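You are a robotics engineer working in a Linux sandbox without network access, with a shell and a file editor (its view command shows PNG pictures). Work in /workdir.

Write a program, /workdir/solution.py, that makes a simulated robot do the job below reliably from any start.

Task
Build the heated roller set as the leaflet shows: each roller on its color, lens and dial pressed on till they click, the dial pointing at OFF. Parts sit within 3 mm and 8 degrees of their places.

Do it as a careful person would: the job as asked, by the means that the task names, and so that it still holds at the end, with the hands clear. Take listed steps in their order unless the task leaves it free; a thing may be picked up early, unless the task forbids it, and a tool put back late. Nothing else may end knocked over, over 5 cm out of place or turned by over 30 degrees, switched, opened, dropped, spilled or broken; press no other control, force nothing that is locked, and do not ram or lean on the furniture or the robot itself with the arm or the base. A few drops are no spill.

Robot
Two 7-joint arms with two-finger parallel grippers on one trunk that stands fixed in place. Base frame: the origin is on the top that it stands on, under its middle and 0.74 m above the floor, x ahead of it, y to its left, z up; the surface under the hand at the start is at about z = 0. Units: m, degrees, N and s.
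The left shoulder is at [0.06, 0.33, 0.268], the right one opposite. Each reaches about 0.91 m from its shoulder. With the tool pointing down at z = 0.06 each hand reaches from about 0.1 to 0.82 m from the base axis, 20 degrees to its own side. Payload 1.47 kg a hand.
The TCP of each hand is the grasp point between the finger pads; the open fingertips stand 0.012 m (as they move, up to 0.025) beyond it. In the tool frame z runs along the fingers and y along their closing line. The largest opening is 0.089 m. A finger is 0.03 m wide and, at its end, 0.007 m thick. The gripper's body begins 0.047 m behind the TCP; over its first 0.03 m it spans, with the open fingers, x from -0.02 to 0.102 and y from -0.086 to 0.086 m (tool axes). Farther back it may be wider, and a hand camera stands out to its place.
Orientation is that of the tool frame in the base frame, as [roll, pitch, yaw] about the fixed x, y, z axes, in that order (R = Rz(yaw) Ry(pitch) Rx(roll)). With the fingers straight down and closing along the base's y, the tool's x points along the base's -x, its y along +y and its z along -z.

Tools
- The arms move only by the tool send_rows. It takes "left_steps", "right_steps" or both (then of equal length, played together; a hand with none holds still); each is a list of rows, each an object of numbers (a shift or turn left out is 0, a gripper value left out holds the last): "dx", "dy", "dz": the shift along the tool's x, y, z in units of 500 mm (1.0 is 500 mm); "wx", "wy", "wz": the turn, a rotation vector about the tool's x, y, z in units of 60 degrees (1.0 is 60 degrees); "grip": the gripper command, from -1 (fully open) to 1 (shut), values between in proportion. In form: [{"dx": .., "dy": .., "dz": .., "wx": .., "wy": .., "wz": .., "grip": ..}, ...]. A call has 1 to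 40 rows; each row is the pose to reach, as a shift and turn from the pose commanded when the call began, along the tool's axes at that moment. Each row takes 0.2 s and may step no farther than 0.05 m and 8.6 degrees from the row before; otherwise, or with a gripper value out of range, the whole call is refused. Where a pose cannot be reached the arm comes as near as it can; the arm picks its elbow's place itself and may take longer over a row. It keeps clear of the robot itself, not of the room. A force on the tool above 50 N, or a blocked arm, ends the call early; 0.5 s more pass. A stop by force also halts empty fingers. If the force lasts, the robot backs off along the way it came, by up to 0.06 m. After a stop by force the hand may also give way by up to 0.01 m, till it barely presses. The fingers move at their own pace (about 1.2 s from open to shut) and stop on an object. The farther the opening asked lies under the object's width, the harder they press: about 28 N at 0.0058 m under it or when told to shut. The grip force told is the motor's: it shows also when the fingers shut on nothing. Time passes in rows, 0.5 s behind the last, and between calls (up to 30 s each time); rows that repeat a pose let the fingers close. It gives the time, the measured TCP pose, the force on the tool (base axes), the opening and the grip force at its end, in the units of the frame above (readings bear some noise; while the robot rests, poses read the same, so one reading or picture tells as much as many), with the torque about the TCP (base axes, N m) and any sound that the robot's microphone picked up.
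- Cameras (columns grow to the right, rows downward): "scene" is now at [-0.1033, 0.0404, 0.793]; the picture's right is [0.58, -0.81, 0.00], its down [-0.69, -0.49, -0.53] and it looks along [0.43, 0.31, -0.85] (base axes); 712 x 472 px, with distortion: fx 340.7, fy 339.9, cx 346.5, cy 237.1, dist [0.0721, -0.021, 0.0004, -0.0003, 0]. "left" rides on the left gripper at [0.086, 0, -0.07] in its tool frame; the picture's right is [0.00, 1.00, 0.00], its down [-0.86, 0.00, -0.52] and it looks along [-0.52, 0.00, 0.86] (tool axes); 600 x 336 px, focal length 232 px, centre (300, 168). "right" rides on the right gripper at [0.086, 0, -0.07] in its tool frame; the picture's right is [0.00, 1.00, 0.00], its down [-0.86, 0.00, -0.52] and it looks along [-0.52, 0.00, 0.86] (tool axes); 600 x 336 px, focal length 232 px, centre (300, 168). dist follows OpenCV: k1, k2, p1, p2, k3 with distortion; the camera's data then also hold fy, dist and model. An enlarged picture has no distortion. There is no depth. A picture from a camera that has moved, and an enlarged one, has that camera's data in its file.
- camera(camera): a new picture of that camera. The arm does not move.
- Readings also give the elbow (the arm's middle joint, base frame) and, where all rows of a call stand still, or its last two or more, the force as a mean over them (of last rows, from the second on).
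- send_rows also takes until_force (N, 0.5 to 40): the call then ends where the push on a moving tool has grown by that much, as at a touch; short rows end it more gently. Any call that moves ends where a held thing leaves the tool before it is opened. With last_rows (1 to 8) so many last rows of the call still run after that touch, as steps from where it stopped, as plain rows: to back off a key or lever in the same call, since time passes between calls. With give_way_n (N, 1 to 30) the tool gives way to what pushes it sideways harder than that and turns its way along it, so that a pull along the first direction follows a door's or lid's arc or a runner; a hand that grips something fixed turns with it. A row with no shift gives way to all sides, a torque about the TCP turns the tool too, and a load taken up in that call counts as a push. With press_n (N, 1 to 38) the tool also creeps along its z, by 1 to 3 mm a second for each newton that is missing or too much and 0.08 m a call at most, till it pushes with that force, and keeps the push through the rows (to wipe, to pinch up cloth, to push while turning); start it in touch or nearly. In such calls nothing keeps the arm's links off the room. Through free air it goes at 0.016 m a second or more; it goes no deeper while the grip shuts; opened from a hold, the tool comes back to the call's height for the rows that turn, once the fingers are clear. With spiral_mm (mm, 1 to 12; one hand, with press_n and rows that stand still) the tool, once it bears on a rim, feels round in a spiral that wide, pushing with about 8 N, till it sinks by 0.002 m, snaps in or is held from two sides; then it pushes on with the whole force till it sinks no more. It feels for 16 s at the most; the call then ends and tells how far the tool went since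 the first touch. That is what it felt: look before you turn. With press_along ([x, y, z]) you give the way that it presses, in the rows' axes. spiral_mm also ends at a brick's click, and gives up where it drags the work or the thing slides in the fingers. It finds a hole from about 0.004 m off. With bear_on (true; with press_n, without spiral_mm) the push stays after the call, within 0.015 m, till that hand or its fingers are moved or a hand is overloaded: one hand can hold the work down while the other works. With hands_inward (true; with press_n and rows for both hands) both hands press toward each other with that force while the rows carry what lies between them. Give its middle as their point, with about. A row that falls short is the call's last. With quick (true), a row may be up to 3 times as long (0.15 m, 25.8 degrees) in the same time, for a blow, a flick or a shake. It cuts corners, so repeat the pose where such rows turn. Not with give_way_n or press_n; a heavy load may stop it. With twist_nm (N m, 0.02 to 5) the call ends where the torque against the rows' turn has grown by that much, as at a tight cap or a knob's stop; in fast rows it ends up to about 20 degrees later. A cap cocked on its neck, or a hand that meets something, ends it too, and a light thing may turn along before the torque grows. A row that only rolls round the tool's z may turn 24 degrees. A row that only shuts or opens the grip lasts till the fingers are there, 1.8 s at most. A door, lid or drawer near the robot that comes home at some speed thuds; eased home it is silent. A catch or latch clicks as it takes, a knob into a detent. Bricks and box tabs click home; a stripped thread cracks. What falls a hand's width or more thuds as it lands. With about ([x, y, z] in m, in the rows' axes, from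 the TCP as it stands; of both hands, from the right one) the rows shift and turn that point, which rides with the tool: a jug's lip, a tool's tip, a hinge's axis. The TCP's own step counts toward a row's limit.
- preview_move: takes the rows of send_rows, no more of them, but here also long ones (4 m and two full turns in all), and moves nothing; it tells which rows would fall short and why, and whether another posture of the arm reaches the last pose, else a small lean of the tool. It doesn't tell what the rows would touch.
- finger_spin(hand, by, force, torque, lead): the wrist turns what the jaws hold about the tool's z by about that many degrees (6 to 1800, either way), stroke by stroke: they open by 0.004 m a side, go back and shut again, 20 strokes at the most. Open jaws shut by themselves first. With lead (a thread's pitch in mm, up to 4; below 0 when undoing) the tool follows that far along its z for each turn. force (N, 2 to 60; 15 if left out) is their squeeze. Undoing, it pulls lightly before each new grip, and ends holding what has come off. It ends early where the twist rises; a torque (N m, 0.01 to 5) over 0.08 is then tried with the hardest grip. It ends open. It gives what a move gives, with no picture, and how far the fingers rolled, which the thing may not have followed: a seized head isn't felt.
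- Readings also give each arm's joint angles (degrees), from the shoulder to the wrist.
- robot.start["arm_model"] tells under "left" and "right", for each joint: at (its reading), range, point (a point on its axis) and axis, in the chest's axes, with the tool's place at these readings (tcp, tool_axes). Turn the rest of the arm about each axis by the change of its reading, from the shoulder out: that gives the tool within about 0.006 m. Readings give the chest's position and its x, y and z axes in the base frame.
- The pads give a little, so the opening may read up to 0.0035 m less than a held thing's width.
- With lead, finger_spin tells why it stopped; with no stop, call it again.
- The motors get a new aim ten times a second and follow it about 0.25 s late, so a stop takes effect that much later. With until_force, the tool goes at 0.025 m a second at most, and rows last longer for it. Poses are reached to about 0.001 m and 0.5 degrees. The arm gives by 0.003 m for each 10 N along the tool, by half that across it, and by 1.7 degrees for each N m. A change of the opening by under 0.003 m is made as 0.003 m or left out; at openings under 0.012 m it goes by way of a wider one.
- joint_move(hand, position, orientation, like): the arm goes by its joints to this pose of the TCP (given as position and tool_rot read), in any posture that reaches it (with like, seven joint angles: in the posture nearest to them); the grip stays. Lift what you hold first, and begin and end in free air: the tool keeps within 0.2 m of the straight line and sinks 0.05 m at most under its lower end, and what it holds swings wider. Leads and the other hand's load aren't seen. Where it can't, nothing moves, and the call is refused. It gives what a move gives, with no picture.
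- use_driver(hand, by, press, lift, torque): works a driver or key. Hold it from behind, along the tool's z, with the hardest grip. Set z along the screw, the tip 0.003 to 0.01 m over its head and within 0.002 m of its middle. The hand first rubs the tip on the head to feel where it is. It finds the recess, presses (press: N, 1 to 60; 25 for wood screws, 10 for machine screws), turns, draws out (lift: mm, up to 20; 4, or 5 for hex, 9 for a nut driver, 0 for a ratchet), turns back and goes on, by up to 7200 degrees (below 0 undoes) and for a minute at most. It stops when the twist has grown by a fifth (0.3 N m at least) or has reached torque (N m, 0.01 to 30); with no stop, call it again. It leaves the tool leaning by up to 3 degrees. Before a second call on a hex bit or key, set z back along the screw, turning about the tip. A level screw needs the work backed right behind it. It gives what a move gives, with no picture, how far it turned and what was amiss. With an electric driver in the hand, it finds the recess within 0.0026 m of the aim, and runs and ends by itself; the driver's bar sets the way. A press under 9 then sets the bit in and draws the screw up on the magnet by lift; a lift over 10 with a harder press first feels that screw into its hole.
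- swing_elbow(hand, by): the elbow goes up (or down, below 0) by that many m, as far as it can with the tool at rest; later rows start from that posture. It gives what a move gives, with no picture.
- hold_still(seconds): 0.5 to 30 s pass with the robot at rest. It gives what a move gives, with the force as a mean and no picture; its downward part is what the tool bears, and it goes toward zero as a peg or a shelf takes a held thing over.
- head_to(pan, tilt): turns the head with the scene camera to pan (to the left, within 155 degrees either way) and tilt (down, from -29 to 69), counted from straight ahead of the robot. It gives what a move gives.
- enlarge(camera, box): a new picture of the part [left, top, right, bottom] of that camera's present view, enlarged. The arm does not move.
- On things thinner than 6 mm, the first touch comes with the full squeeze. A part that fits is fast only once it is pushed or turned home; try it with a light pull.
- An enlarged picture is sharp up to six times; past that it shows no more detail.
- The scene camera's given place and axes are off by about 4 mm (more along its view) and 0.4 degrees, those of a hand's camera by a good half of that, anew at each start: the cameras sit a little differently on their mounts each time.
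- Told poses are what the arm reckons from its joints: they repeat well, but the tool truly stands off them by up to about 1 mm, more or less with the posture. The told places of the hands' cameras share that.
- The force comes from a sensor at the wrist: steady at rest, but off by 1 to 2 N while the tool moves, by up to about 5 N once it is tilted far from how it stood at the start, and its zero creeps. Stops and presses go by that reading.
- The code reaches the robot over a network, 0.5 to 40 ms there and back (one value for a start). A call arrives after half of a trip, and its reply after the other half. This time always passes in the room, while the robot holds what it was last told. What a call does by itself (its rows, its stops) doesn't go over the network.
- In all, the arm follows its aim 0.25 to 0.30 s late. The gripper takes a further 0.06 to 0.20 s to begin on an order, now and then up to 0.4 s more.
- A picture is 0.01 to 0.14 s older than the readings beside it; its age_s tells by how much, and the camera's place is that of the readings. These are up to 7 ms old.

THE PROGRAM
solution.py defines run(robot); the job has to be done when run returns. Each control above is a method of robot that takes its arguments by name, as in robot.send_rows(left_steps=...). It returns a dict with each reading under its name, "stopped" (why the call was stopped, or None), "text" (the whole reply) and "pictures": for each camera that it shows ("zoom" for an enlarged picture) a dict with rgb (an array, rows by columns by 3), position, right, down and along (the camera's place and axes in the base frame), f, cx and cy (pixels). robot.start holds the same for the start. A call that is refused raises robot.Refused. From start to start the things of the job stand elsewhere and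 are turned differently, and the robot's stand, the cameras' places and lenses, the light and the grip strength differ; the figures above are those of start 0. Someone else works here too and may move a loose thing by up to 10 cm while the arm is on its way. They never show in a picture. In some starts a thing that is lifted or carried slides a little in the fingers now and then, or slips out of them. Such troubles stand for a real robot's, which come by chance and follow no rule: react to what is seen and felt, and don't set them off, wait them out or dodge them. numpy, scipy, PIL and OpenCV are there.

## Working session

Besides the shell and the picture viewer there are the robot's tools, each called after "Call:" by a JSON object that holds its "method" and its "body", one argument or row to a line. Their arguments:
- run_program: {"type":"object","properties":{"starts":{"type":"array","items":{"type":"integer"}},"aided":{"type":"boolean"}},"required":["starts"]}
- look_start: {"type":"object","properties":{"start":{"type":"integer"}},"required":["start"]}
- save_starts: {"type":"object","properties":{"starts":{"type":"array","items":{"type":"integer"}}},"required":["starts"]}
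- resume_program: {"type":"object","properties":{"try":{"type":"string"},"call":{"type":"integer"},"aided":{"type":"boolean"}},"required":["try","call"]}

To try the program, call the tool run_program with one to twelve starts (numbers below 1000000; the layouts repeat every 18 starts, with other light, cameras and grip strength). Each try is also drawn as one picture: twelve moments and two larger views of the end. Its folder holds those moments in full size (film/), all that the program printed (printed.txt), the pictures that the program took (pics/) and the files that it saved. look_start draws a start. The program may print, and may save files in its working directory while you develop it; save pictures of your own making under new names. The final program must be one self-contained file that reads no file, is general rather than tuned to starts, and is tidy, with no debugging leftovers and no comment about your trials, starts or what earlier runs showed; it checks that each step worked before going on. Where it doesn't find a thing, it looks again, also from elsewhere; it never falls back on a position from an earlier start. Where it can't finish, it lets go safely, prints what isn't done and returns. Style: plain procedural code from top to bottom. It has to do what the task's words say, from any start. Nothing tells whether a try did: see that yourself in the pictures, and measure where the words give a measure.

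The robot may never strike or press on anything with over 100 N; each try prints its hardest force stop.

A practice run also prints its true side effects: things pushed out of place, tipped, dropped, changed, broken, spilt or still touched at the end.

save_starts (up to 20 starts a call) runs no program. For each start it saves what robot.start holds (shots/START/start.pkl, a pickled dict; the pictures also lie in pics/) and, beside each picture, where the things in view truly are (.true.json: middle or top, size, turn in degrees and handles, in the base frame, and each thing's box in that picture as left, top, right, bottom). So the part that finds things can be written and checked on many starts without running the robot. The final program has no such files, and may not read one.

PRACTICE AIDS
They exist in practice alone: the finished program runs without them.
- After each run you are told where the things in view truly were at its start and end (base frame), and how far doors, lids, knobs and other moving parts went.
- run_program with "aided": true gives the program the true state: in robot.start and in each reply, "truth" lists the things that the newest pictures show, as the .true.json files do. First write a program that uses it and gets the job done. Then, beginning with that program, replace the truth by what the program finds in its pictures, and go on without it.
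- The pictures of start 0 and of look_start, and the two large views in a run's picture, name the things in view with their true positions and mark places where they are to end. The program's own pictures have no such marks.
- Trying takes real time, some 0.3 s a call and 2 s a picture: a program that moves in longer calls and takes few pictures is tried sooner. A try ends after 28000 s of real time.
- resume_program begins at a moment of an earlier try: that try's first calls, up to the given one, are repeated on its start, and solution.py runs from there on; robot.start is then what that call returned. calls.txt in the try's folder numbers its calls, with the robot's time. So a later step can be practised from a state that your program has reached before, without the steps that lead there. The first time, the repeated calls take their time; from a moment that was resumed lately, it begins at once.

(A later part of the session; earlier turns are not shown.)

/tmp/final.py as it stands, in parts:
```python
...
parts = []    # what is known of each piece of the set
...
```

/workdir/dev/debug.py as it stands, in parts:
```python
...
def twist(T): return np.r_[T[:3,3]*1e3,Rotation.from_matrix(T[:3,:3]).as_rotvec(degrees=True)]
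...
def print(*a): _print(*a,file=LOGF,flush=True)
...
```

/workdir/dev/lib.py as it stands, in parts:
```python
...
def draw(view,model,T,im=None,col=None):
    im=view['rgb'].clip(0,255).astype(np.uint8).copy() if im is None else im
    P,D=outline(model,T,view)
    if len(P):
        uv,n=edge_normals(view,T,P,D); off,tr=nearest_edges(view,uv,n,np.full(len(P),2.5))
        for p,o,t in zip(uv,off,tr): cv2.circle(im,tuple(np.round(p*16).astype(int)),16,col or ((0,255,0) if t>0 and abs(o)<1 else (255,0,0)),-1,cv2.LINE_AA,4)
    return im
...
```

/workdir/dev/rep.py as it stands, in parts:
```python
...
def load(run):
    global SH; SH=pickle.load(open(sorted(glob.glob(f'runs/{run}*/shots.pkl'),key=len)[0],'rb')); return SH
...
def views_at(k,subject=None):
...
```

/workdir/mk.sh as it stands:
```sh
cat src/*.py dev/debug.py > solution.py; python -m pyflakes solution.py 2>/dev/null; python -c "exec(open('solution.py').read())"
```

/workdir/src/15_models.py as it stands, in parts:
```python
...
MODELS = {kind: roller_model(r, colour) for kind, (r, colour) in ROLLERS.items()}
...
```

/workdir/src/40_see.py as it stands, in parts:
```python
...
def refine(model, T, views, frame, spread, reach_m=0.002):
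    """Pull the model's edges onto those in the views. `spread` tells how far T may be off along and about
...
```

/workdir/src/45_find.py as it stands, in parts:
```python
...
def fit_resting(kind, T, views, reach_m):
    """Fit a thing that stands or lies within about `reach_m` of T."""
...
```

```bash
cd /workdir; cat src/50_look.py; sed -n 1,200p src/15_models.py
```

```text
# ---------------------------------------------------------------------------
# Looking at the table
# ---------------------------------------------------------------------------

TABLE_AREA = ((0.0, 0.76), (-0.4, 0.7))
OVERVIEWS = [((0.33, 0.36), 90, 0), ((0.2, 0.3), 0, 20), ((0.33, 0.17), 90, 0), ((0.33, -0.03), 90, 0)]
MORE_VIEWS = [((0.45, 0.42), -90, 10), ((0.5, 0.05), 180, 15), ((0.12, 0.1), 0, 25), ((0.1, 0.52), -20, 30),
              ((0.3, -0.22), 90, 10), ((0.62, -0.03), 170, 25), ((0.35, 0.55), -110, 25), ((0.1, -0.15), 20, 25)]


def zoom(hand, left, top, right, bottom):
    return now["robot"].enlarge(camera=hand, box=[int(left), int(top), int(right), int(bottom)])["pictures"]["zoom"]


def calibrate(hand):
    """Find where the hand's camera really sits, by the fingers that it sees."""
    shots, openings = [], []
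    for opening, columns in ((WIDEST, ((75, 235), (365, 525))), (0.031, ((220, 380),))):
        set_opening(hand, opening)
        openings.append(now[hand + "_opening"])
        shots += [zoom(hand, left, 184, right, 296) for left, right in columns]
    mount, support = mount_from_fingers(shots, openings)
    now[hand + " mount"] = mount if support > 0.25 else NOMINAL_MOUNT


def look(hand, subject=None, focus=None, radius=0.03):
    """The view of the hand's camera, and an enlarged one round the focus if one is given."""
    T = tool(hand) @ now[hand + " mount"]
    views = [make_view(now["robot"].camera(camera=hand)["pictures"][hand], T)]
    rgb = views[0]["rgb"]
    if hand + " tint" not in now:
        darkest = rgb.min(2)
        now[hand + " tint"] = np.median(rgb[(darkest > np.percentile(darkest, 70)) & (rgb.max(2) < 250)], 0)
    whites = [now[hand + " tint"] * np.percentile((rgb / now[hand + " tint"]).min(2), 90)]
    if focus is not None:
        half = np.clip(radius / pixel_size(views[0], focus), 28, 110) * HAND_PICTURE / HAND_PICTURE[1]
        centre = np.clip(project(views[0], focus), half, HAND_PICTURE - half)
        (left, top), (right, bottom) = (centre - half).astype(int), (centre + half).astype(int)
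        views.append(make_view(zoom(hand, left, top, right, bottom), T))
        whites.append(whites[0] * views[1]["rgb"].mean() / rgb[top:bottom, left:right].mean())
    for view, white in zip(views, whites):
        view["robot"] = arm_solids("left") + arm_solids("right") + MAST
        paint(view, white)
    return about(views, subject)


def about(views, subject):
    """The views, told what may hide the subject in them."""
    others = [part for part in parts if part["T"] is not None and part is not subject and part["kind"] != "cover"]
    solids = room.get("leaflet", []) + [solid for part in others for solid in solids_of(part)]
    for view in views:
        view["solids"] = view["robot"] + solids
    return views


def viewpoint(point, sides, leans, ranges):
    """Bring a free hand's camera to look at the point from one of these sides; gives the hand, or None."""
    side, lean, distance = grid(sides, leans, ranges)
    cameras = flat_pose(*point, side) @ turn("y", lean) @ shift(z=distance) @ turn("y", 188) @ turn("z", -90)
    sight_lines = np.linspace(point, cameras[:, :3, 3], 30)[4:]
    blocked = (distances(sight_lines.reshape(-1, 3), packed(things())).min(0) < 0.012).reshape(-1, len(cameras)).sum(0)
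    dislike, offers = 60 * blocked + 2 * np.abs(lean - leans[0]) + 1000 * np.abs(distance - ranges[0]), []
    for hand in HANDS:
        if not held_by(hand):
            price, q = reach(hand, cameras @ inv(NOMINAL_MOUNT), (0, 0, 0), hand_balls(hand), margin=0.02)
            price += dislike + 100 * (hand != now["busy hand"])
            offers.append((price.min(), hand, q[np.argmin(price)]))
    for price, hand, q in sorted(offers, key=lambda offer: offer[0]):
        if price < np.inf:
            try:
                go(hand, q)
                return hand
            except Trouble as trouble:
                print(trouble)


def overview(point, side, lean):
    """The view from high over this point of the table, if a camera gets there."""
    hand = viewpoint((*point, 0), side + np.array([0, 12, -12, 180]), (lean, lean + 12), (0.45, 0.5))
    return look(hand) if hand else []


def near(point, distance):
    """The area (x range, y range) round a point."""
    return (point[0] - distance, point[0] + distance), (point[1] - distance, point[1] + distance)


def lost_parts():
    return [part for part in parts if part["T"] is None and not part["seated"]]


def unexplained(views, kind):
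    """The views without the patches in this kind's colour that belong to known things."""
    colour, known = MODELS[kind]["marks"][0][0], room["leaflet"] + room["other set"]
    for part in parts:
        if part["T"] is not None and part["kind"] == "deck":
            known += moved(part["T"], [can(ROLLERS[size][0] + 4, (0, 4), x, y) for x, y, size in POSTS if size == kind])
        if part["T"] is not None and MODELS[part["kind"]]["marks"][0][0] == colour:
            known += [solid[:3] + (0.003,) for solid in solids_of(part)]
    patches = [silhouette(view, known) & shows(view["flags"], colour) for view in views]
    return [dict(view, cleared=True, flags=view["flags"] * ~patch) for view, patch in zip(views, patches)]


def loose_parts():
    return [part for part in parts[1:] if part["T"] is not None and not part["hand"] and not part["seated"]]


def find_missing(views, area):
    """Give each part whose place is not known a sighting of its kind, resting in its usual way."""
    if parts[0]["T"] is None and "last" in parts[0]:
        find_heater(views)
    for kind in dict.fromkeys(part["kind"] for part in lost_parts() if part is not parts[0] or "last" not in part):
        missing = [part for part in lost_parts() if part["kind"] == kind]
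        taken = [solid for part in parts if part["T"] is not None and not part["hand"] for solid in solids_of(part)[:3]]
        sightings = search(kind, about(views, None), area, len(missing), taken + room["leaflet"] + MAST)
        for part, (score, T) in zip(missing, sightings):
            log("found", kind, score, twist(T)) if "last" in part else 0
            if score > SURE:
                part["T"] = T
        note({})


def find_heater(views):
    """Seek the heater round where it was. Once it is placed, the parts on it are known to hide its posts."""
    heater = parts[0]
    for _, T in search("heater", about(views, None), near(heater["last"][:2, 3], 0.15), 1, room["leaflet"]):
        heater["T"] = T if T[:2, 0] @ heater["last"][:2, 0] > 0 else T @ turn("z", 180)
        note({})
        T, support = fit_resting("heater", heater["T"], about(views, heater), 0.005)
        log("found heater", twist(T), belief("heater", T, support, views))
        heater["T"] = T if belief("heater", T, support, views) > SURE else None
        note({})


def find_fallen(part, views, area, least):
    """Seek a lost part in whatever way it may lie. True if it was found. It may have pushed loose parts aside."""
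    fixed = [other for other in parts if other["T"] is not None and (other["seated"] or other is parts[0])]
    taken = [solid for other in fixed for solid in solids_of(other)]
    taken += room["leaflet"] + [block((-2, 2), (-2, 2), (-1, -0.004))]
    for score, T in search(part["kind"], unexplained(about(views, None), part["kind"]), area, 2, taken, True)[:1]:
        log("fallen", part["kind"], score, middle_of(part["kind"], T) * 1000, T[:3, 2])
        part["T"] = T if score > least else None
    return part["T"] is not None


def lay_out_room(views):
    """Set the walls, the leaflets and the other set beside ours as obstacles. True if they were seen."""
    mat = search("mat", about(views, None), ((0.15, 0.45), (0.05, 0.45)), 1)
    leaflet = search("leaflet", views, ((0.33, 0.72), (0.0, 0.58)), 1)
    if not (mat and leaflet and mat[0][0] > 0.5 and leaflet[0][0] > SURE):
        return False
    now["mat"] = T = mat[0][1]
    stands = (leaflet[0][1], T @ shift(0.57, 0.165), T @ shift(0.63, 0.165))
    room["leaflet"] = [solid for stand in stands for solid in moved(stand, MODELS["leaflet"]["solids"])]
    room["walls"] = moved(T, [block((-2, -0.362), (-2, 2), (-1, 2)), block((-2, 2), (0.4, 2), (-1, 2))])
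    room["other set"] = moved(T, [
        can(62, (0, 24), 427, 59), can(27, (0, 27), 415, -76), can(14, (0, 25), 495, -96),
        block((0.5, 0.9), (-0.06, 0.14), (0, 0.11)), block((0.66, 0.9), (-0.11, 0), (0, 0.06))])
    return True


def survey():
    """Find the station and all parts from above, keeping high and near the robot until the room is known."""
    room["mast"] = MAST
    room["unknown"] = [block((-2, 2), (0.51, 2), (-1, 2)), block((0.15, 1), (-1, 1), (0, 0.2)),
                       block((0.5, 1), (-1, 1), (0, 0.27))]
    views = [view for spot in OVERVIEWS for view in overview(*spot)]
    for spot in MORE_VIEWS + [None]:
        if "unknown" in room and lay_out_room(views):
            room["uncertain"] = room.pop("unknown")[1:2]
        if "unknown" not in room:
            find_missing(views, TABLE_AREA)
        if not lost_parts():
            del room["uncertain"]
            return
        views += overview(*spot) if spot else []
    raise GiveUp("not found: " + ", ".join(part["name"] for part in lost_parts()))


def in_place(part, views):
    """False if the views show that the part is not where it was thought to be."""
    model = MODELS[part["kind"]]
    seen, right = sum(colour_votes(model, part["T"][None], view, view["solids"]) for view in about(views, part))[..., 0]
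    if seen[0] < 0.3 * len(model["marks"][0][1]) or right[0] > 0.3 * seen[0]:
        return True
    return confirmed(part["kind"], *fit_resting(part["kind"], part["T"], views, 0.004), views)


def keep_track(views):
    """Follow the loose things that the views show to have been moved."""
    for part in parts[:1] * (parts[0]["T"] is not None) + loose_parts():
        if not in_place(part, views):
            log("moved", part["name"], part["T"][:3, 3] * 1000)
            lose(part)
            find_missing(views, near(part["last"][:2, 3], 0.13))


def sight(part, views, reach_m, method=fit_resting):
    """Measure a resting part where it was thought to be, or else near there."""
    T, support = method(part["kind"], part["T"], about(views, part), reach_m)
    log("sight", part["name"], twist(inv(part["T"]) @ T), support, belief(part["kind"], T, support, views))
    if confirmed(part["kind"], T, support, views):
        part["T"] = T
        note({})
    else:
        lose(part)
        find_missing(views, near(part["last"][:2, 3], 0.13))


def seen_on_seat(part, views):
    """The part's pose if the views show it on its seat, else None."""
    kind, place = part["kind"], seat_of(part)
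    T, support = fit_resting(kind, place, about(views, part), 0.003)
    distance, angle = gap(T, nearest_twin(kind, place, T))
    log("check", part["name"], twist(inv(place) @ T), support, belief(kind, T, support, views))
    return T if confirmed(kind, T, support, views) and distance < 0.003 and angle < 6 else None


def has_fallen(part):
    """True if a loose part does not rest on the table in its usual way."""
    T, rest = part["T"], MODELS[part["kind"]]["rests"][0]
    return abs(lean_of(T) - lean_of(rest)) > 12 or T[2, 3] - rest[2, 3] > 0.012


def find_fixtures(views, area):
    """Set the mat's pegs and its lens holder in this area as obstacles."""
    off_mat = moved(now["mat"], [block(x, y, (0, 0.02)) for x, y in (
        ((-1, -0.34), (-1, 1)), ((0.34, 1), (-1, 1)), ((-1, 1), (-1, -0.14)), ((-1, 1), (0.14, 1)))])
    taken = off_mat + (solids_of(parts[0])[:1] if parts[0]["T"] is not None else [])
    for kind, count in (("holder", 1), ("peg", 9)):
        found = search(kind, views, area, count, taken)
        room[kind] = [solid for score, T in found if score > SURE for solid in moved(T, MODELS[kind]["solids"])]


def inspect(part):
    """Look closely at a small part, or from all sides at a fallen one, and at what is round it."""
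    point, fallen, views = middle_of(part["kind"], part["T"]), has_fallen(part), []
    heading = np.degrees(np.arctan2(part["T"][1, 2], part["T"][0, 2]))
    sectors = heading + np.add.outer((0, 90, 180, 270), (0, -20, 20)) if fallen else [np.arange(0, 360, 30)]
    for sides in sectors:
        hand = viewpoint(point, sides, (35, 25, 15) if fallen else (5, 20, 35), (0.24, 0.3, 0.38))
        views += look(hand, part, point, MODELS[part["kind"]]["size"] + 0.03) if hand else []
    if not views:
        return
    lose(part)
    if not fallen:
        find_missing(views, near(point, 0.025))
    elif find_fallen(part, views, near(point, 0.045), SURE):
        for other in loose_parts():
            if other is not part and other["kind"] not in WIDE and norm(other["T"][:2, 3] - point[:2]) < 0.08:
                sight(other, views, 0.006, fit_fallen if has_fallen(other) else fit_resting)
    find_missing(views, near(point, 0.13))
    keep_track(views[-2:-1])
    find_fixtures(about(views, None), near(point, 0.07))


def search_seats(views):
    """Look for lost parts on the seats that they were on their way to."""
    for part in lost_parts():
        T = seen_on_seat(part, views) if part["due"] and parts[0]["T"] is not None else None
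        if T is not None:
            part.update(T=T, seated=part["fast"] or part["kind"] not in PRESSED)


def find_all():
    """Look for lost parts: round where each was last, then over the whole table."""
    angles, views = ((90, 8), (0, 22), (-110, 22)), []
    for spot in [(part["last"][:2, 3], *angle) for part in lost_parts() for angle in angles] + OVERVIEWS + MORE_VIEWS:
        if not lost_parts():
            break
        room["uncertain"] = [drum(0.1 + MODELS[part["kind"]]["size"], (0, 0.1), *part["last"][:2, 3])
                             for part in lost_parts()]
        views, area = views[-3:] + overview(*spot), near(spot[0], 0.3)
        keep_track(views[-1:])
        search_seats(views)
        find_missing(views, area)
        for part in lost_parts():
            sought = len(views) > 1 and part["T"] is None and part is not parts[0]
            if sought and find_fallen(part, views, area, LIKELY):
                inspect(part)
    room.pop("uncertain", None)
    if lost_parts():
        raise GiveUp("not found again: " + ", ".join(part["name"] for part in lost_parts()))


# ---------------------------------------------------------------------------
# What the things look like (sizes in this section are in millimetres)
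# ---------------------------------------------------------------------------
# A model has convex `pieces`, whose outlines are its edges in a picture, `solids` to keep clear of, `marks` and
# `halos` (colour, points, their normals), the ways it `rests` on a level top (the usual one first), the `period` of
# its symmetry (0 if it is round) and, if it is part of the station, the `yaws` at which it can stand.

# Ranges of hue, saturation and brightness, with the table's white as 1.
COLOURS = {
    "purple": [((250, 282), (0.27, 1), (0.1, 9))],
    "orange": [((13, 38), (0.38, 1), (0.12, 9))],
    "green": [((110, 150), (0.25, 1), (0.1, 9))],
    "pink": [((325, 348), (0.3, 1), (0.2, 9))],
    "red": [((349, 372), (0.42, 1), (0.2, 9)), ((349, 372), (0.55, 1), (0.08, 9))],
    "blue": [((203, 229), (0.16, 0.38), (0.22, 0.8))],
    "lilac": [((231, 320), (0.08, 0.26), (0.36, 1.1))],
    "dark": [((0, 360), (0, 0.16), (0, 0.55)), ((0, 360), (0, 0.3), (0, 0.2))],
    "pale": [((0, 360), (0, 0.2), (0.66, 9))],
    "grey": [((0, 360), (0, 0.22), (0.2, 9))],
}
ROLLERS = {"large": (17.5, "purple"), "medium": (14.5, "orange"), "small": (11.5, "green")}    # radius, colour
POSTS = [(side * 40 * k, side * 28, kind) for side in (1, -1)
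         for k, kind in zip(range(-2, 3), ("large", "large", "medium", "small", "small"))]
SMALL = ("dial", "lens")
PRESSED = SMALL + ("cover",)
WIDE = ("deck", "cover")
UP = np.array([0, 0, 1.0])


def mm(values):
    return np.array(values, float) / 1000


def hull(profile, x=0, y=0, stretch=(0, 0)):
    """The corners of a body turned from (radius, height) pairs, drawn out to a rounded box by `stretch`."""
    a = np.radians(np.add.outer((0, 90, 180, 270), np.linspace(0, 90, 11)))
    circle = np.stack([np.cos(a), np.sin(a)], -1)
    centres = np.sign(circle[:, 5:6]) * stretch + (x, y)
    layers = [np.column_stack([(centres + r * circle).reshape(-1, 2), np.full(a.size, z)]) for r, z in profile]
    return mm(np.vstack(layers))


def box(half_x, half_y, z, corner=0, y=0):
    return block(mm((-half_x, half_x)), mm((y - half_y, y + half_y)), mm(z), corner / 1000)


def can(radius, z, x=0, y=0):
    return drum(radius / 1000, mm(z), x / 1000, y / 1000)


def spots(xs, ys, z):
    return mm([(x, y, z) for x in xs for y in ys])


def ring(radius, heights, count=8, x=0, y=0):
    a = np.arange(count) * 2 * np.pi / count
    return mm([(x + radius * cos, y + radius * sin, z) for z in heights for cos, sin in zip(np.cos(a), np.sin(a))])


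def side_mark(colour, radius, heights):
    points = ring(radius, heights, 12)
    return colour, points, unit(points * (1, 1, 0))


def halo(colour, radius, low, high):
    """Marks just outside a coloured cylinder, one for each end, that count where its outline passes them."""
    outward = unit(ring(1, [0], 12))
    marks = []
    for height, end in ((low, -UP), (high, UP)):
        normals = np.vstack([np.cos(a) * outward + np.sin(a) * end for a in np.radians((0, 40, 80))])
        marks.append(("round " + colour, ring(radius, [height] * 3, 12) + 0.005 * normals, normals))
    return marks


def model_of(pieces, solids, marks, period, rests=(np.eye(4),), yaws=None, halos=()):
    corners = np.vstack(pieces)
    return {"pieces": pieces, "solids": solids, "marks": marks, "halos": list(halos), "period": period, "rests": rests,
            "yaws": yaws, "middle": UP * corners[:, 2].max() / 2, "size": norm(np.ptp(corners, axis=0)) / 2}


def lying(radius, height):
    return shift(z=radius / 1000) @ turn("y", 90) @ shift(z=-height / 2000)


def flipped(height):
    return shift(z=height / 1000) @ turn("x", 180)


def cylinder_rests(radius, height):
    return np.eye(4), lying(radius, height), flipped(height)


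def roller_model(r, colour):
    pieces = [hull([(3.55, 62.1)]), hull([(r - 1, 62)]), hull([(r, 57.9), (r, 61), (r - 1, 62)]),
              hull([(r - 0.9, 5.2), (r - 0.9, 57)]), hull([(r - 0.5, 0), (r, 0.5), (r, 4.2)])]
    marks = [side_mark(colour, r - 1.5, (5, 22, 39, 56)), (colour, ring(r - 3, [62]), UP),
             ("grey", ring(1, [62], 4), UP), ("not grey", ring(1, [0], 4), -UP)]
    solids = [can(r - 0.9, (0, 62)), can(r, (0, 4.2)), can(r, (57.9, 62))]
    return model_of(pieces, solids, marks, 0, cylinder_rests(r, 62), halos=halo(colour, r, 0, 62))


def heater_model():
    posts = [(x, y + 25) for x, y, _ in POSTS]
    pieces = [hull([(12, 42)], stretch=(106, 74)), hull([(0, 42), (0, 48)], y=25, stretch=(106, 52)),
              hull([(17, 42)], -75, -59), hull([(4.4, 42)], 0, -59), hull([(3, 42), (3, 51.4), (2, 52.4)], 70, -59)]
    pieces += [hull([(6, 48), (6, 94.4), (3.5, 100)], x, y) for x, y in posts]
    pieces += [hull([(3.5, 100)], x, y) for x, y in posts]
    solids = [box(118, 86, (0, 42), 12), box(106, 52, (42, 48), y=25), can(3, (42, 52), 70, -59)]
    top = np.vstack([spots((-106, 106), (-74, -37, 0, 37, 74), 42), spots((-53, 0, 53), (-74, 74), 42)])
    beside = np.vstack([spots((-135, 135), (-50, 0, 50), 20), spots((-80, -30, 30, 80), (-103, 103), 20)])
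    marks = [("pale", top, UP), ("blue", beside, UP)]
    return model_of(pieces, solids + [can(6, (44, 100), x, y) for x, y in posts], marks, 360)


def deck_model():
    pieces = [hull([(4, 0), (4, 4)], stretch=(101.7, 48)), hull([(1, 4), (1, 25), (0, 26)], stretch=(28.8, 1.9))]
    pieces += [hull([(r, 4.2)], x, y) for x, y, kind in POSTS for r in (7.9, ROLLERS[kind][0] + 1.55)]
    marks = [(colour, np.vstack([ring(r / 2 + 4.7, [4], 4, x, y) for x, y, size in POSTS if size == kind]), UP)
             for kind, (r, colour) in ROLLERS.items()]
    marks.insert(0, ("dark", spots((-95, -60, 0, 60, 95), (0,), 4), UP))
    return model_of(pieces, [box(106, 52, (0, 4), 4), box(30, 3, (4, 26))], marks, 180)


def cover_model():
    pieces = [hull([(2.2, 81.5), (2.2, 97.2), (1.55, 98.75), (0, 99.4)], stretch=(32.5, 4.45)),
              hull([(6, 0), (6, 75.8), (5.5, 78.1), (4.2, 80), (2.3, 81.3), (0, 81.8)], stretch=(104, 50))]
    marks = [("dark", spots((-29, -15, 0, 15, 29), (0,), 92), UP),
             ("lilac", np.vstack([spots((-98, -60, 60, 98), (-42, 0, 42), 81), spots((0,), (-42, 42), 81)]), UP)]
    solids = [box(110, 56, (0, 77), 6), box(108, 54, (77, 81), 4), box(35, 6.8, (81, 99.4))]
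    return model_of(pieces, solids, marks, 180)


def dial_model():
    pieces = [hull([(12.9, 17)]), hull([(14, 0), (14, 15.9), (12.9, 17)]), hull([(0, 17.3)], y=7.3, stretch=(1.3, 5.3))]
    marks = [side_mark("dark", 12.5, (8,)), ("dark", ring(9, [17])[np.r_[:1, 4:8]], UP),
             ("pale", spots((0,), (4.5, 7, 9.5), 17), UP), ("not dark", ring(23, [8]), UP)]
    return model_of(pieces, [can(14, (0, 17))], marks, 360, cylinder_rests(14, 17), halos=halo("dark", 14, 0, 17))


def lens_model():
    pieces = [hull([(7, 7), (7, 16.4), (4.7, 18.9), (0, 19.4)]), hull([(3, 0), (4, 0.9), (4, 7)])]
    marks = [side_mark("red", 5.5, (9, 12, 15)), ("red", ring(2, (2, 4, 6), 4), np.zeros(3)),
             ("not red", np.vstack([ring(8.5, [2]), ring(3, [-5, 25], 4)]), np.zeros(3))]
    return model_of(pieces, [can(7, (7, 19.4)), can(4, (0, 7))], marks, 0, (lying(7, 19.4), np.eye(4)),
                    halos=halo("red", 6, 0, 19))


def tub_model():
    pieces = [hull([(16.55, 28.3), (16.55, 34.4), (16.1, 34.8)]), hull([(14.7, 0), (15.9, 1.2), (15.9, 28.3)])]
    marks = [("pink", ring(13.5, [35]), UP), side_mark("pink", 16, (31.5,)), side_mark("not pink", 16, (4, 20))]
    return model_of(pieces, [can(15.9, (0, 35)), can(16.5, (28.3, 35))], marks, 0, cylinder_rests(16.2, 35),
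                    halos=halo("pink", 16.5, 28, 35))


def leaflet_model():
    board = turn("x", 60)
    lines = [((-201, s), (201, s)) for s in (10, 101, 187, 276)] + [((u, 0), (u, 305)) for u in (-210, 210)]
    lines += [((0, 10), (0, 276)), ((-100, 101), (-100, 276)), ((100, 101), (100, 276))]
    pieces = [apply(board, mm([a + (0,), b + (0,)])) for a, b in lines]
    marks = [("pale", spots((-190, -165, -30, 30, 170, 190), (25, 50, 75), 0)),
             ("not pale", np.vstack([spots((65, 100, 135), (50, 72), 0), spots((-120, -100, -80), (52, 70), 0)]))]
    marks = [(colour, apply(board, points), board[:3, 2]) for colour, points in marks]
    solids = moved(board, [box(210, 152.5, (-40, 0), y=152.5)]) + [box(210, 70, (0, 140), y=150)]
    return model_of(pieces, solids, marks, 360, yaws=np.arange(-114, -65, 3))


def mat_model():
    marks = []
    for colour, x, y in (("blue", 334, 136), ("not blue", 352, 153)):
        marks.append((colour, spots(range(-320, 321, 40), (-y, y), 0), UP))
        marks += [(colour, spots((end,), range(-120, 121, 20), 0), UP) for end in (x, -x)]
    return model_of([hull([(0, 0)], stretch=(343.5, 144.5))], [], marks, 180, yaws=np.arange(-96, -83, 2))


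def peg_model():
    marks = [("pale", ring(1.5, [9], 4), UP), ("blue", ring(13, [4]), UP)]
    return model_of([hull([(5.3, 0), (5.3, 8), (3.8, 10)]), hull([(3.8, 10)])], [can(5.5, (0, 10))], marks, 0)


def holder_model():
    marks = [("pale", spots((-9, 9), (-9, 0, 9), 9), UP), ("not pale", ring(1.5, [8], 4), UP),
             ("blue", ring(24, [4]), UP)]
    pieces = [hull([(3, 9)], stretch=(10, 10)), hull([(4.6, 9)])]
    return model_of(pieces, [box(13, 13, (0, 9), 3)], marks, 90)


MODELS = {kind: roller_model(r, colour) for kind, (r, colour) in ROLLERS.items()}
MODELS.update(heater=heater_model(), deck=deck_model(), cover=cover_model(), dial=dial_model(), lens=lens_model(),
              tub=tub_model(), leaflet=leaflet_model(), mat=mat_model(), peg=peg_model(), holder=holder_model())
```

```bash
cd /workdir; sh mk.sh; cat dev/debug.py | head -60
```

```text
import pickle, time
np.set_printoptions(precision=2, suppress=True, linewidth=200)
def twist(T): return np.r_[T[:3,3]*1e3,Rotation.from_matrix(T[:3,:3]).as_rotvec(degrees=True)]
CALLS=[0]; SHOTS=[]
def log(*a): print('   ',f"[{now.get('t',0):.0f}]",*[round(float(x),4) if isinstance(x,(float,np.floating)) else x for x in a])
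def snap(): return dict(now={k:v for k,v in now.items() if k!='robot'},room=dict(room),parts=[dict(p) for p in parts])
_note=note
def note(reply):
    if 't' in reply: now['t']=reply['t']
    if reply.get('stopped'): log('STOP',reply['stopped'].split('; the commanded')[0].replace('the force on the tool changed by as much as was asked','touch'))
    if 'heard' in reply.get('text','') or reply.get('heard'): log('SOUND',repr(reply.get('heard')),[l for l in reply['text'].split('\n') if 'heard' in l])
    return _note(reply)
_mv=make_view
def make_view(shot,T):
    if 'busy hand' in now: SHOTS.append(dict(shot=shot,T=T,**snap()))
    return _mv(shot,T)
def dump():
    pickle.dump(SHOTS,open('shots.pkl','wb')); log('cpu',time.process_time(),'pictures',len(SHOTS))
def call(name, **a):
    try: r=getattr(now["robot"],name)(**a)
    except now['robot'].Refused as e:
        log('REFUSED',name,np.array(a.get('like',0)),joints(a['hand']) if 'hand' in a else '',str(e)[:400]); raise Refusal(str(e))
    if name=='joint_move':
        note(r); d=np.abs(joints(a['hand'])-a['like']).max()
        if d>4: log('joint_move off',np.array(a['like']),joints(a['hand']))
    return note(r)
ATTEMPTS=11
_print=print
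def print(*a): _print(*a,file=LOGF,flush=True)
class _L:
    lines=[]
    def write(self,s): self.lines.append(s)
    def flush(self): pass
LOGF=_L()
_run=run
def run(robot):
    t0=time.time()
    try: _run(robot)
    finally:
        text=''.join(LOGF.lines); open('log.txt','w').write(text)
        for l in text.split('\n'):
            if l and (not l.startswith('    ') or any(w in l for w in ('DROP','moved','cpu'))): _print(l[:170])
        _print('real',round(time.time()-t0))
```

Call:
{"method": "run_program", "body": {
  "starts": [98,92]
}}

```text
start 98: the program ran to its end; ended at 881 s after 690 calls; force stops 0; side effects: none; picture: runs/041_start98/film.png
truly, at the start (base frame, m): roller heater middle [0.296, 0.135, 0.05], turned -87.0 degrees; roller deck middle [0.22, 0.383, 0.02], turned -90.0 degrees; large roller middle [0.306, -0.18, 0.031], turned -95.0 degrees; large roller middle [0.5, -0.159, 0.031], turned -105.0 degrees; medium roller middle [0.187, -0.092, 0.031], turned 123.0 degrees; small roller middle [0.427, 0.112, 0.031], turned -136.0 degrees; small roller middle [0.277, -0.107, 0.031], turned 128.0 degrees; small roller middle [0.331, -0.041, 0.031], turned -90.0 degrees; small roller middle [0.219, -0.039, 0.031], turned 67.0 degrees; medium roller middle [0.118, 0.097, 0.031], turned -21.0 degrees; large roller middle [0.431, -0.103, 0.031], turned 150.0 degrees; large roller middle [0.363, -0.107, 0.031], turned -101.0 degrees; pin tub middle [0.063, 0.182, 0.018], turned 14.0 degrees; roller cover middle [0.367, 0.383, 0.05], turned -90.0 degrees; heat dial middle [0.127, -0.104, 0.009], turned 156.0 degrees; lamp lens middle [0.242, -0.205, 0.007], turned -100.0 degrees
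truly, at the end (base frame, m): roller heater middle [0.297, 0.135, 0.05], turned -87.0 degrees; roller deck middle [0.322, 0.137, 0.061], turned -87.0 degrees; large roller middle [0.346, 0.218, 0.083], turned -17.0 degrees; large roller middle [0.348, 0.178, 0.083], turned -108.0 degrees; medium roller middle [0.294, 0.135, 0.083], turned 156.0 degrees; small roller middle [0.291, 0.214, 0.083], turned -74.0 degrees; small roller middle [0.293, 0.175, 0.083], turned 166.0 degrees; small roller middle [0.351, 0.098, 0.083], turned 18.0 degrees; small roller middle [0.354, 0.058, 0.083], turned 144.0 degrees; medium roller middle [0.35, 0.138, 0.083], turned -33.0 degrees; large roller middle [0.296, 0.095, 0.083], turned -162.0 degrees; large roller middle [0.298, 0.055, 0.083], turned -114.0 degrees; pin tub middle [0.234, 0.207, 0.05], turned -28.0 degrees; roller cover middle [0.323, 0.137, 0.092], turned -87.0 degrees; heat dial middle [0.241, 0.062, 0.051], turned -87.0 degrees; lamp lens middle [0.238, 0.132, 0.045], turned 64.0 degrees
the small roller is no longer between the fingers
things round the small roller are not as they were
things round the small roller are not as they were
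the fingers were stopped on their way to the small roller
the pin tub stopped 10 mm over its seat
The roller set is built.
    [881] cpu 134.8632 pictures 177
real 1426

start 92: the program ran to its end; ended at 658 s after 539 calls; force stops 0; side effects: none; picture: runs/041_start92/film.png
truly, at the start (base frame, m): roller heater middle [0.385, 0.173, 0.05], turned -87.0 degrees; roller deck middle [0.203, 0.467, 0.018], turned -14.0 degrees; large roller middle [0.381, -0.115, 0.031], turned -90.0 degrees; large roller middle [0.453, -0.115, 0.031], turned -90.0 degrees; medium roller middle [0.185, -0.115, 0.031], turned 12.0 degrees; small roller middle [0.415, 0.018, 0.031], turned 159.0 degrees; small roller middle [0.309, -0.053, 0.031], turned -90.0 degrees; small roller middle [0.365, 0.023, 0.031], turned -2.0 degrees; small roller middle [0.112, 0.064, 0.031], turned -101.0 degrees; medium roller middle [0.309, 0.009, 0.031], turned -90.0 degrees; large roller middle [0.472, -0.014, 0.031], turned -87.0 degrees; large roller middle [0.358, -0.06, 0.031], turned -101.0 degrees; pin tub middle [0.212, 0.09, 0.018], turned 66.0 degrees; roller cover middle [0.403, 0.426, 0.05], turned -85.0 degrees; heat dial middle [0.093, -0.071, 0.009], turned -70.0 degrees; lamp lens middle [0.196, -0.169, 0.007], turned -170.0 degrees
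truly, at the end (base frame, m): roller heater middle [0.385, 0.173, 0.05], turned -87.0 degrees; roller deck middle [0.411, 0.173, 0.061], turned -87.0 degrees; large roller middle [0.384, 0.132, 0.083], turned -43.0 degrees; large roller middle [0.386, 0.092, 0.083], turned -57.0 degrees; medium roller middle [0.383, 0.173, 0.083], turned 89.0 degrees; small roller middle [0.44, 0.136, 0.083], turned 176.0 degrees; small roller middle [0.442, 0.095, 0.083], turned -13.0 degrees; small roller middle [0.381, 0.213, 0.083], turned 16.0 degrees; small roller middle [0.379, 0.253, 0.083], turned -9.0 degrees; medium roller middle [0.438, 0.175, 0.083], turned -88.0 degrees; large roller middle [0.437, 0.215, 0.083], turned -39.0 degrees; large roller middle [0.435, 0.255, 0.083], turned -17.0 degrees; pin tub middle [0.323, 0.245, 0.05], turned 99.0 degrees; roller cover middle [0.411, 0.173, 0.092], turned -87.0 degrees; heat dial middle [0.329, 0.1, 0.051], turned -89.0 degrees; lamp lens middle [0.326, 0.17, 0.045], turned -107.0 degrees
things round the deck are not as they were
    [388] REFUSED joint_move [ 16.25 -14.35   7.41 127.97   0.66  24.16 123.  ] [-51.1  10.1  98.  131.6 -13.7  50.3 130.9] it found no way there; nothing moved
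The roller set is built.
    [658] cpu 51.5787 pictures 123
real 1048
```

```bash
cd /workdir; grep -n -A60 "plan pin tub" runs/041_start98/log.txt | cut -c1-190 | head -64
```

```text
249:    [778] plan pin tub left 0 409 [ 41. -40.  41. 159.  22.  86. -15.] [  6.55   0.    47.34 173.87  -0.   -46.59]
250-    [787] sight pin tub [ 0.82  0.16 -0.09 -0.02 -0.01 -0.39] 0.6842 0.9328
251-    [789] sight pin tub [ 0.2  -0.48 -0.03 -0.   -0.01 -0.15] 0.6557 0.9276
252-    [793] closed 0.0331 0.033 [-0.6, 0.1, 1.1]
253-    [798] held pin tub [ 1.11 -0.02  0.39 -0.    0.34 -0.  ] 0.6429
254-    [798] heater [-0.83  0.81  0.41  0.01 -0.01  0.08] 0.8902
255-    [801] held pin tub [-1.76  0.06 -0.47  0.02  0.52 -0.  ] 0.7051
256-    [801] heater [-5.25  5.35  0.16  0.    0.02 -0.19] 0.6232
257-    [804] STOP stopped in row 6 (left hand): touch
258-    [806] lowered 0.0097 [-0.3, 0.8, 0.8] [-0.12, -0.01, -0.01]
259-    [808] press 9 {'give_way_n': 2} 0.0898 False [-1.9, 1.9, 8.7] [-0.01, -0.05, -0.01]
260-    [808] in 0.0098
261-the pin tub stopped 10 mm over its seat
262-    [812] held pin tub [ 0.13  0.07  0.21  0.03  0.6  -0.  ] 0.625
263-    [812] heater [ 5.51 -5.31 -0.05  0.04 -0.03  0.14] 0.7216
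264-    [815] held pin tub [-0.27 -0.05 -0.09 -0.04  0.12 -0.01] 0.7255
265-    [815] heater [-1.44  4.78  0.04 -0.01  0.02 -0.12] 0.6253
266-    [818] STOP stopped in row 6 (left hand): touch
267-    [820] lowered 0.0101 [-0.4, 0.5, 0.3] [-0.09, -0.03, -0.01]
268-    [822] press 9 {'give_way_n': 2} 0.0898 False [-2.2, 1.6, 9.0] [-0.09, -0.07, -0.02]
269-    [833] STOP stopped in row 8 (left hand): it sank and bears again, or is held from two sides
270-    [833] press 10 {'spiral_mm': 5} 0.0798 False [-0.8, 0.3, 1.7] [-0.12, -0.05, -0.03]
271-    [836] STOP stopped in row 3 (left hand): touch
272-    [837] in -0.0001
273-    [841] heater [ 1.17 -4.48  0.13  0.04 -0.03 -0.03] 0.8067
274-    [841] check pin tub [-0.37  0.01 -0.1  -0.01 -0.01 -0.08] 0.7442 0.9177
275-    [841] plan cover left 0 62 [ -8. -30.  -1. 150.  -1.  60. -99.] [ -0.    -0.   107.96   0.   180.     0.  ]
276-    [846] sight cover [-0.68 -0.03  0.   -0.02  0.01  0.07] 0.8067 0.9412
277-    [848] sight cover [-0.66 -0.14 -0.12  0.01  0.02 -0.09] 0.8069 0.9312
278-    [852] closed 0.014 0.0136 [-0.5, 0.1, 0.3]
279-    [858] held cover [-1.31  0.04  0.17  0.06  0.91  0.  ] 0.7133
280-    [858] heater [-0.34 -0.35 -0.15 -0.01  0.01 -0.07] 0.8125
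281-    [861] held cover [ 1.23 -0.07 -0.29 -0.   -0.95  0.38] 0.8156
282-    [861] heater [ 0.02 -0.13 -0.11  0.08 -0.01 -0.02] 0.7794
283-    [867] STOP stopped in row 5 (left hand): touch
284-    [868] lowered 0.0003 [-0.6, 0.0, -2.2] [-0.05, -0.09, 0.02]
285-    [868] in 0.0003
286-    [878] STOP stopped in row 12 (left hand): touch
287-    [878] touched cover True 0.0008
288-    [881] heater [ 0.21  0.15 -0.04  0.01  0.01  0.03] 0.677
289-    [881] check cover [-0.16  0.37  0.01 -0.02 -0.01 -0.33] 0.661 0.9026
290-The roller set is built.
291-    [881] cpu 134.8632 pictures 177
```

```bash
cd /workdir; cat src/45_find.py
```

```text
# ---------------------------------------------------------------------------
# Finding things by their colours and edges
# ---------------------------------------------------------------------------

SURE = 0.6            # the least belief in a new sighting
LIKELY = 0.4          # and in one of a thing that is expected there
BALL = unit(np.array(grid(*[(-1, 0, 1)] * 3)).T)


def silhouette(view, solids):
    """Which pixels the solids cover."""
    covered = np.zeros(view["rgb"].shape[:2], np.uint8)
    for solid in solids:
        balls = probes([solid])
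        balls = balls[norm(balls[:, :3] - view["T"][:3, 3], axis=1) > balls[:, 3] + 0.015]
        uv = project(view, balls[:, None, :3] + (balls[:, 3, None, None] + 0.001) * BALL).reshape(-1, 2)
        if len(uv) and np.any(uv[:, 0] > -1e4):
            cv2.fillConvexPoly(covered, cv2.convexHull(uv[uv[:, 0] > -1e4].astype(np.int32)), 1)
    return covered > 0


def paint(view, white):
    """Note for each pixel which colours it shows, as bits; zero where the robot is in the way."""
    hsv = cv2.cvtColor((view["rgb"] / white).astype(np.float32), cv2.COLOR_RGB2HSV)
    flags = np.full(hsv.shape[:2], 1 << len(COLOURS), np.uint16)
    for bit, ranges in enumerate(COLOURS.values()):
        for hue, depth, light in ranges:
            match = (hsv[..., 0] - hue[0]) % 360 <= hue[1] - hue[0]
            match &= (hsv[..., 1] >= depth[0]) & (hsv[..., 1] <= depth[1])
            flags[match & (hsv[..., 2] >= light[0]) & (hsv[..., 2] <= light[1])] |= 1 << bit
    view["flags"] = flags * ~silhouette(view, view["robot"])


def shows(flags, colour):
    return (flags >> list(COLOURS).index(colour)) & 1 > 0


def marks_in(model, view):
    """The halos count only in a view that has been cleared of other things of the same colour."""
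    return model["marks"] + (model.get("halos", []) if "cleared" in view else [])


def colour_votes(model, poses, view, behind=None):
    """For each pose and mark: how many of the mark's points the view shows, and how many of them in its colour."""
    seen, right = [], []
    for colour, points, normals in marks_in(model, view):
        world = apply(poses, points)
        uv = project(view, world)
        outward = np.atleast_2d(normals) @ np.swapaxes(poses[:, :3, :3], 1, 2)
        facing = np.sum(outward * unit(view["T"][:3, 3] - world), -1)
        faces = np.abs(facing) < 0.3 if colour.startswith("round") else (facing > 0.25) | ~np.any(normals)
        shown = in_picture(view, uv, 0) & faces
        if behind:
            shown[shown] = ~hidden(view, world[shown], behind, 0.001)
        u, v = np.moveaxis(np.where(shown[..., None], uv + 0.5, 0).astype(int), -1, 0)
        flags = view["flags"][v, u] * shown
        match = shows(flags, colour.split()[-1]) != (" " in colour)
        seen.append(np.sum(flags > 0, 1))
        right.append(np.sum((flags > 0) & match, 1))
    return np.array([seen, right], float)


def colour_score(model, poses, views, exact=False):
    """How well the colours agree with each pose, from 0 to 1; a mark that no view shows counts as undecided."""
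    seen, right = sum(colour_votes(model, poses, view, exact and view["solids"]) for view in views)
    weight = np.minimum(seen / np.array([[min(len(points), 4)] for _, points, _ in marks_in(model, views[0])]), 1)
    share = (right + 0.1) / (seen + 0.6)
    return np.exp((np.sum(weight * np.log(0.1 + 0.9 * share), 0) - 0.3) / (weight.sum(0) + 0.01) + 0.3 / len(seen))


def pointer_offset(T, views):
    """How far the dial's pointer, the brightest line on its top, is turned from where this pose has it."""
    angles = np.arange(-180, 180, 3)
    lines, contrast = apply(T @ turn("z", angles), spots((0,), (4.5, 6.5, 8.5, 10.5), 17.3)), np.zeros(len(angles))
    for view in views:
        if T[:3, 2] @ unit(view["T"][:3, 3] - lines[0, 0]) > 0.4:
            light = sample(view["rgb"], project(view, lines)).min((1, 2)) + 10
            contrast += (light / np.median(light) - 1) / pixel_size(view, lines[0, 0])
    peak = contrast > max(contrast.max() / 2, 0.35 / min(pixel_size(view, lines[0, 0]) for view in views))
    best = angles[np.argmax(contrast)]
    offsets = wrap(angles[peak] - best)
    return wrap(best + offsets.mean()) if len(offsets) and np.abs(offsets).max() < 25 else 0


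def fit(kind, T, views, frame, span, spread, spread_axes=None):
    """The best pose near T. It is sought within `span` (x and y in metres, degrees) in the x-y plane of `frame`, then
    refined within `spread`, in the same axes or others. Gives the pose and the share of the thing's edges found."""
    model, span, first = MODELS[kind], np.array(span), T
    spread_axes = frame if spread_axes is None else spread_axes
    while True:
        x, y, angle = grid(*[around(limit, limit / 4) if limit else [0] for limit in span])
        moves = frame @ flat_pose(x, y, 0, angle)
        poses = moves @ inv(frame) @ T
        outlines = [outline(model, T, view, 10) for view in views]
        edges = sum(edge_score(view, poses, *lines, span[:2].max() / 4)
                    for view, lines in zip(views, outlines) if len(lines[0]))
        count = sum(len(points) for points, _ in outlines)
        best = np.argmax(edges / (count + 1) + 0.3 * colour_score(model, poses, views))
        T, frame, span = poses[best], moves[best], span / 3
        if span[:2].max() < 0.002 and np.radians(span[2]) * model["size"] < 0.003:
            break
    T, support = refine(model, T, views, T @ inv(first) @ spread_axes, spread)
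    spin = pointer_offset(T, views) if kind == "dial" else 0
    if abs(spin) > 5:
        return refine(model, T @ turn("z", spin), views, T @ inv(first) @ spread_axes, spread)
    return T, support


def fit_resting(kind, T, views, reach_m):
    """Fit a thing that stands or lies within about `reach_m` of T."""
    model = MODELS[kind]
    upright = abs(T[2, 2]) > 0.7
    angle = 0 if upright and not model["period"] else min(np.degrees(reach_m / model["size"]) * 1.5, 45)
    spread = (0.003, 0.003, 0.004, 3, 3, 3) if kind == "deck" else (0.003, 0.003, 0.0006, 0.25, 0.25, 5)
    return fit(kind, T, views, pose(middle_of(kind, T)), (reach_m, reach_m, angle), spread)


def fit_fallen(kind, T, views, reach_m):
    """Fit a thing that may lie or lean in any way within about `reach_m` of T; this takes views from several sides."""
    for share in (1, 0.4):
        for plane in (turn("x", 90), turn("y", 90), np.eye(4)):
            span = share * np.array([reach_m, reach_m, 22])
            T, support = fit(kind, T, views, T @ pose(MODELS[kind]["middle"]) @ plane, span, (0.003,) * 3 + (5,) * 3)
    return right_way_round(kind, T, views), support


def right_way_round(kind, T, views):
    """A roller has the same outline end for end, but only its cap has a dot."""
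    if kind not in ROLLERS:
        return T
    ends = {"marks": MODELS[kind]["marks"][2:]}
    seen, right = sum(colour_votes(ends, T[None], view, view["solids"]) for view in views).sum((1, 2))
    return T @ flipped(62) if seen - right > right + 2 else T


def belief(kind, T, support, views):
    """How well colours and edges together bear out this pose, from 0 to 1."""
    return colour_score(MODELS[kind], T[None], views, True)[0] * min(1, support / 0.45)


def confirmed(kind, T, support, views):
    """True if the views show a thing that is expected at this pose; in deep shade, clear edges will do."""
    return support > 0.55 or belief(kind, T, support, views) > LIKELY


def middle_of(kind, T):
    return apply(T, [MODELS[kind]["middle"]])[..., 0, :]


def fallen_rests(kind):
    """The ways a fallen part may lie or lean, up to the top of the heater's rollers."""
    model = MODELS[kind]
    tilts = turn("y", np.arange(0, 181, 30))
    if kind in WIDE:
        tilts = np.concatenate([turn("y", (0, -15, 15, -30, 30)), turn("x", (-15, 15, -30, 30))])
    tilts = tilts @ pose(-model["middle"])
    tilts = pose(-UP * apply(tilts, np.vstack(model["pieces"]))[..., 2:].min(1)) @ tilts
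    return (shift(z=np.arange(0, 0.115, np.clip(model["size"] / 4, 0.006, 0.014)))[:, None] @ tilts).reshape(-1, 4, 4)


def free_of(kind, poses, taken, depth):
    """Which poses leave the thing less than `depth` inside the taken solids."""
    if not taken or not MODELS[kind]["solids"]:
        return np.ones(len(poses), bool)
    return clearance(poses, probes(MODELS[kind]["solids"]), packed(taken), 0) > -depth


def guesses(kind, views, area, taken, fallen):
    """Poses in the area (x range, y range) whose colours agree with the views, best first."""
    model = MODELS[kind]
    step = np.clip(model["size"] / (6 if fallen else 8), 0.0025, 0.01)
    xs, ys = np.arange(*area[0], step), np.arange(*area[1], step)
    places = shift(*grid(xs, ys, [0]))
    colour, points, _ = model["marks"][0]
    poses = []
    for rest in fallen_rests(kind) if fallen else model["rests"][:1]:
        key = apply(rest, points).mean(0)
        lead = {"marks": [(colour, key[None] * UP, np.zeros(3))]}
        hits = sum(colour_votes(lead, places, view)[1, 0] for view in views).reshape(len(xs), len(ys))
        cells = 2 * int((norm(key[:2]) + model["size"] / 4 * (not fallen)) / step) + 1
        likely = places[cv2.dilate(hits, np.ones((cells, cells))).ravel() > fallen * max(1, len(views) / 2 - 1)]
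        if taken and len(likely):
            core = np.array([[0, 0, key[2] if fallen else 0.003, 0]])
            likely = likely[clearance(likely, core, packed(taken), 0.002) > 0.001]
        period = 360 if abs(rest[2, 2]) < 0.99 else model["period"]
        yaws = np.linspace(0, period, int(np.radians(period) * model["size"] / step / 2) + 1, endpoint=False)
        yaws = yaws if model["yaws"] is None else model["yaws"]
        poses.append((likely[:, None] @ turn("z", yaws) @ rest).reshape(-1, 4, 4))
    poses = np.concatenate(poses)
    batches = np.array_split(poses, len(poses) // 10000 + 1)
    score = np.concatenate([colour_score(model, some, views) for some in batches])
    order = np.argsort(4 * middle_of(kind, poses)[:, 2] - score)[:20000]
    poses = poses[order[score[order] > 0.3]]
    return poses[free_of(kind, poses, taken, 0.004 + step)], step


def search(kind, views, area, count, taken=(), fallen=False):
    """Up to `count` sightings (score, pose) of this kind, best first. `taken` are solids where it cannot be."""
    model = MODELS[kind]
    poses, step = guesses(kind, views, area, taken, fallen)
    fits = []
    while len(poses) and len(fits) < 3 * count + (3 if any(found[0] > SURE for found in fits) else 9):
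        T, support = (fit_fallen if fallen else fit_resting)(kind, poses[0], views, 1.5 * step)
        fits.append((belief(kind, T, support, views) * free_of(kind, T[None], taken, 0.005)[0], support, T))
        apart = norm(middle_of(kind, poses) - middle_of(kind, poses[0]), axis=1)
        axis = 0 if kind == "heater" else 2
        turned = poses[:, :3, axis] @ poses[0, :3, axis] < (0.8 if fallen else 0.3)
        poses = poses[(apart > 0.5 * model["size"]) | turned]
    sightings = []
    for score, _, T in sorted(fits, key=lambda found: -found[0] * (1 + found[1] / 2)):
        if all(norm(middle_of(kind, T) - middle_of(kind, other)) > 0.6 * model["size"] for _, other in sightings):
            sightings.append((score, T))
    return sightings[:count]
```

```bash
cd /workdir; export OMP_NUM_THREADS=1 OPENBLAS_NUM_THREADS=1; cat > dev/t61.py <<'E'
exec(open('dev/rep.py').read())
load('041_start98')
ks=[k for k,s in enumerate(SH) if 797<s['now'].get('t',0)<816]
for k in ks: print(k,round(SH[k]['now']['t']),round(SH[k]['shot']['f']))
k=[k for k in ks if SH[k]['shot']['f']<240][1]
v=views_at(k,0); T0=parts[0]['T']; T,s=fit_resting('heater',T0,v,0.005); print(twist(inv(T0)@T),s)
T1,s1=refine(MODELS['heater'],T0,v,T0,(0.002,0.002,0.001,0.3,0.3,1),0.002); print(twist(inv(T0)@T1),s1)
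ims=[draw(w,MODELS['heater'],X,None) for X in (T1,T) for w in v]
ims=[cv2.resize(i,(900,504)) for i in ims]
cv2.imwrite('pics/a.png',np.vstack([np.hstack(ims[:2]),np.hstack(ims[2:])])[...,::-1])
E
python dev/t61.py
```

```text
165 798 232
166 801 232
167 801 562
168 812 232
169 815 232
170 815 570
[-5.044  5.464  0.056 -0.003 -0.003 -0.252] 0.6593406593406593
[ 0.757 -0.367  0.17   0.047  0.101 -0.19 ] 0.8918918918918919
```

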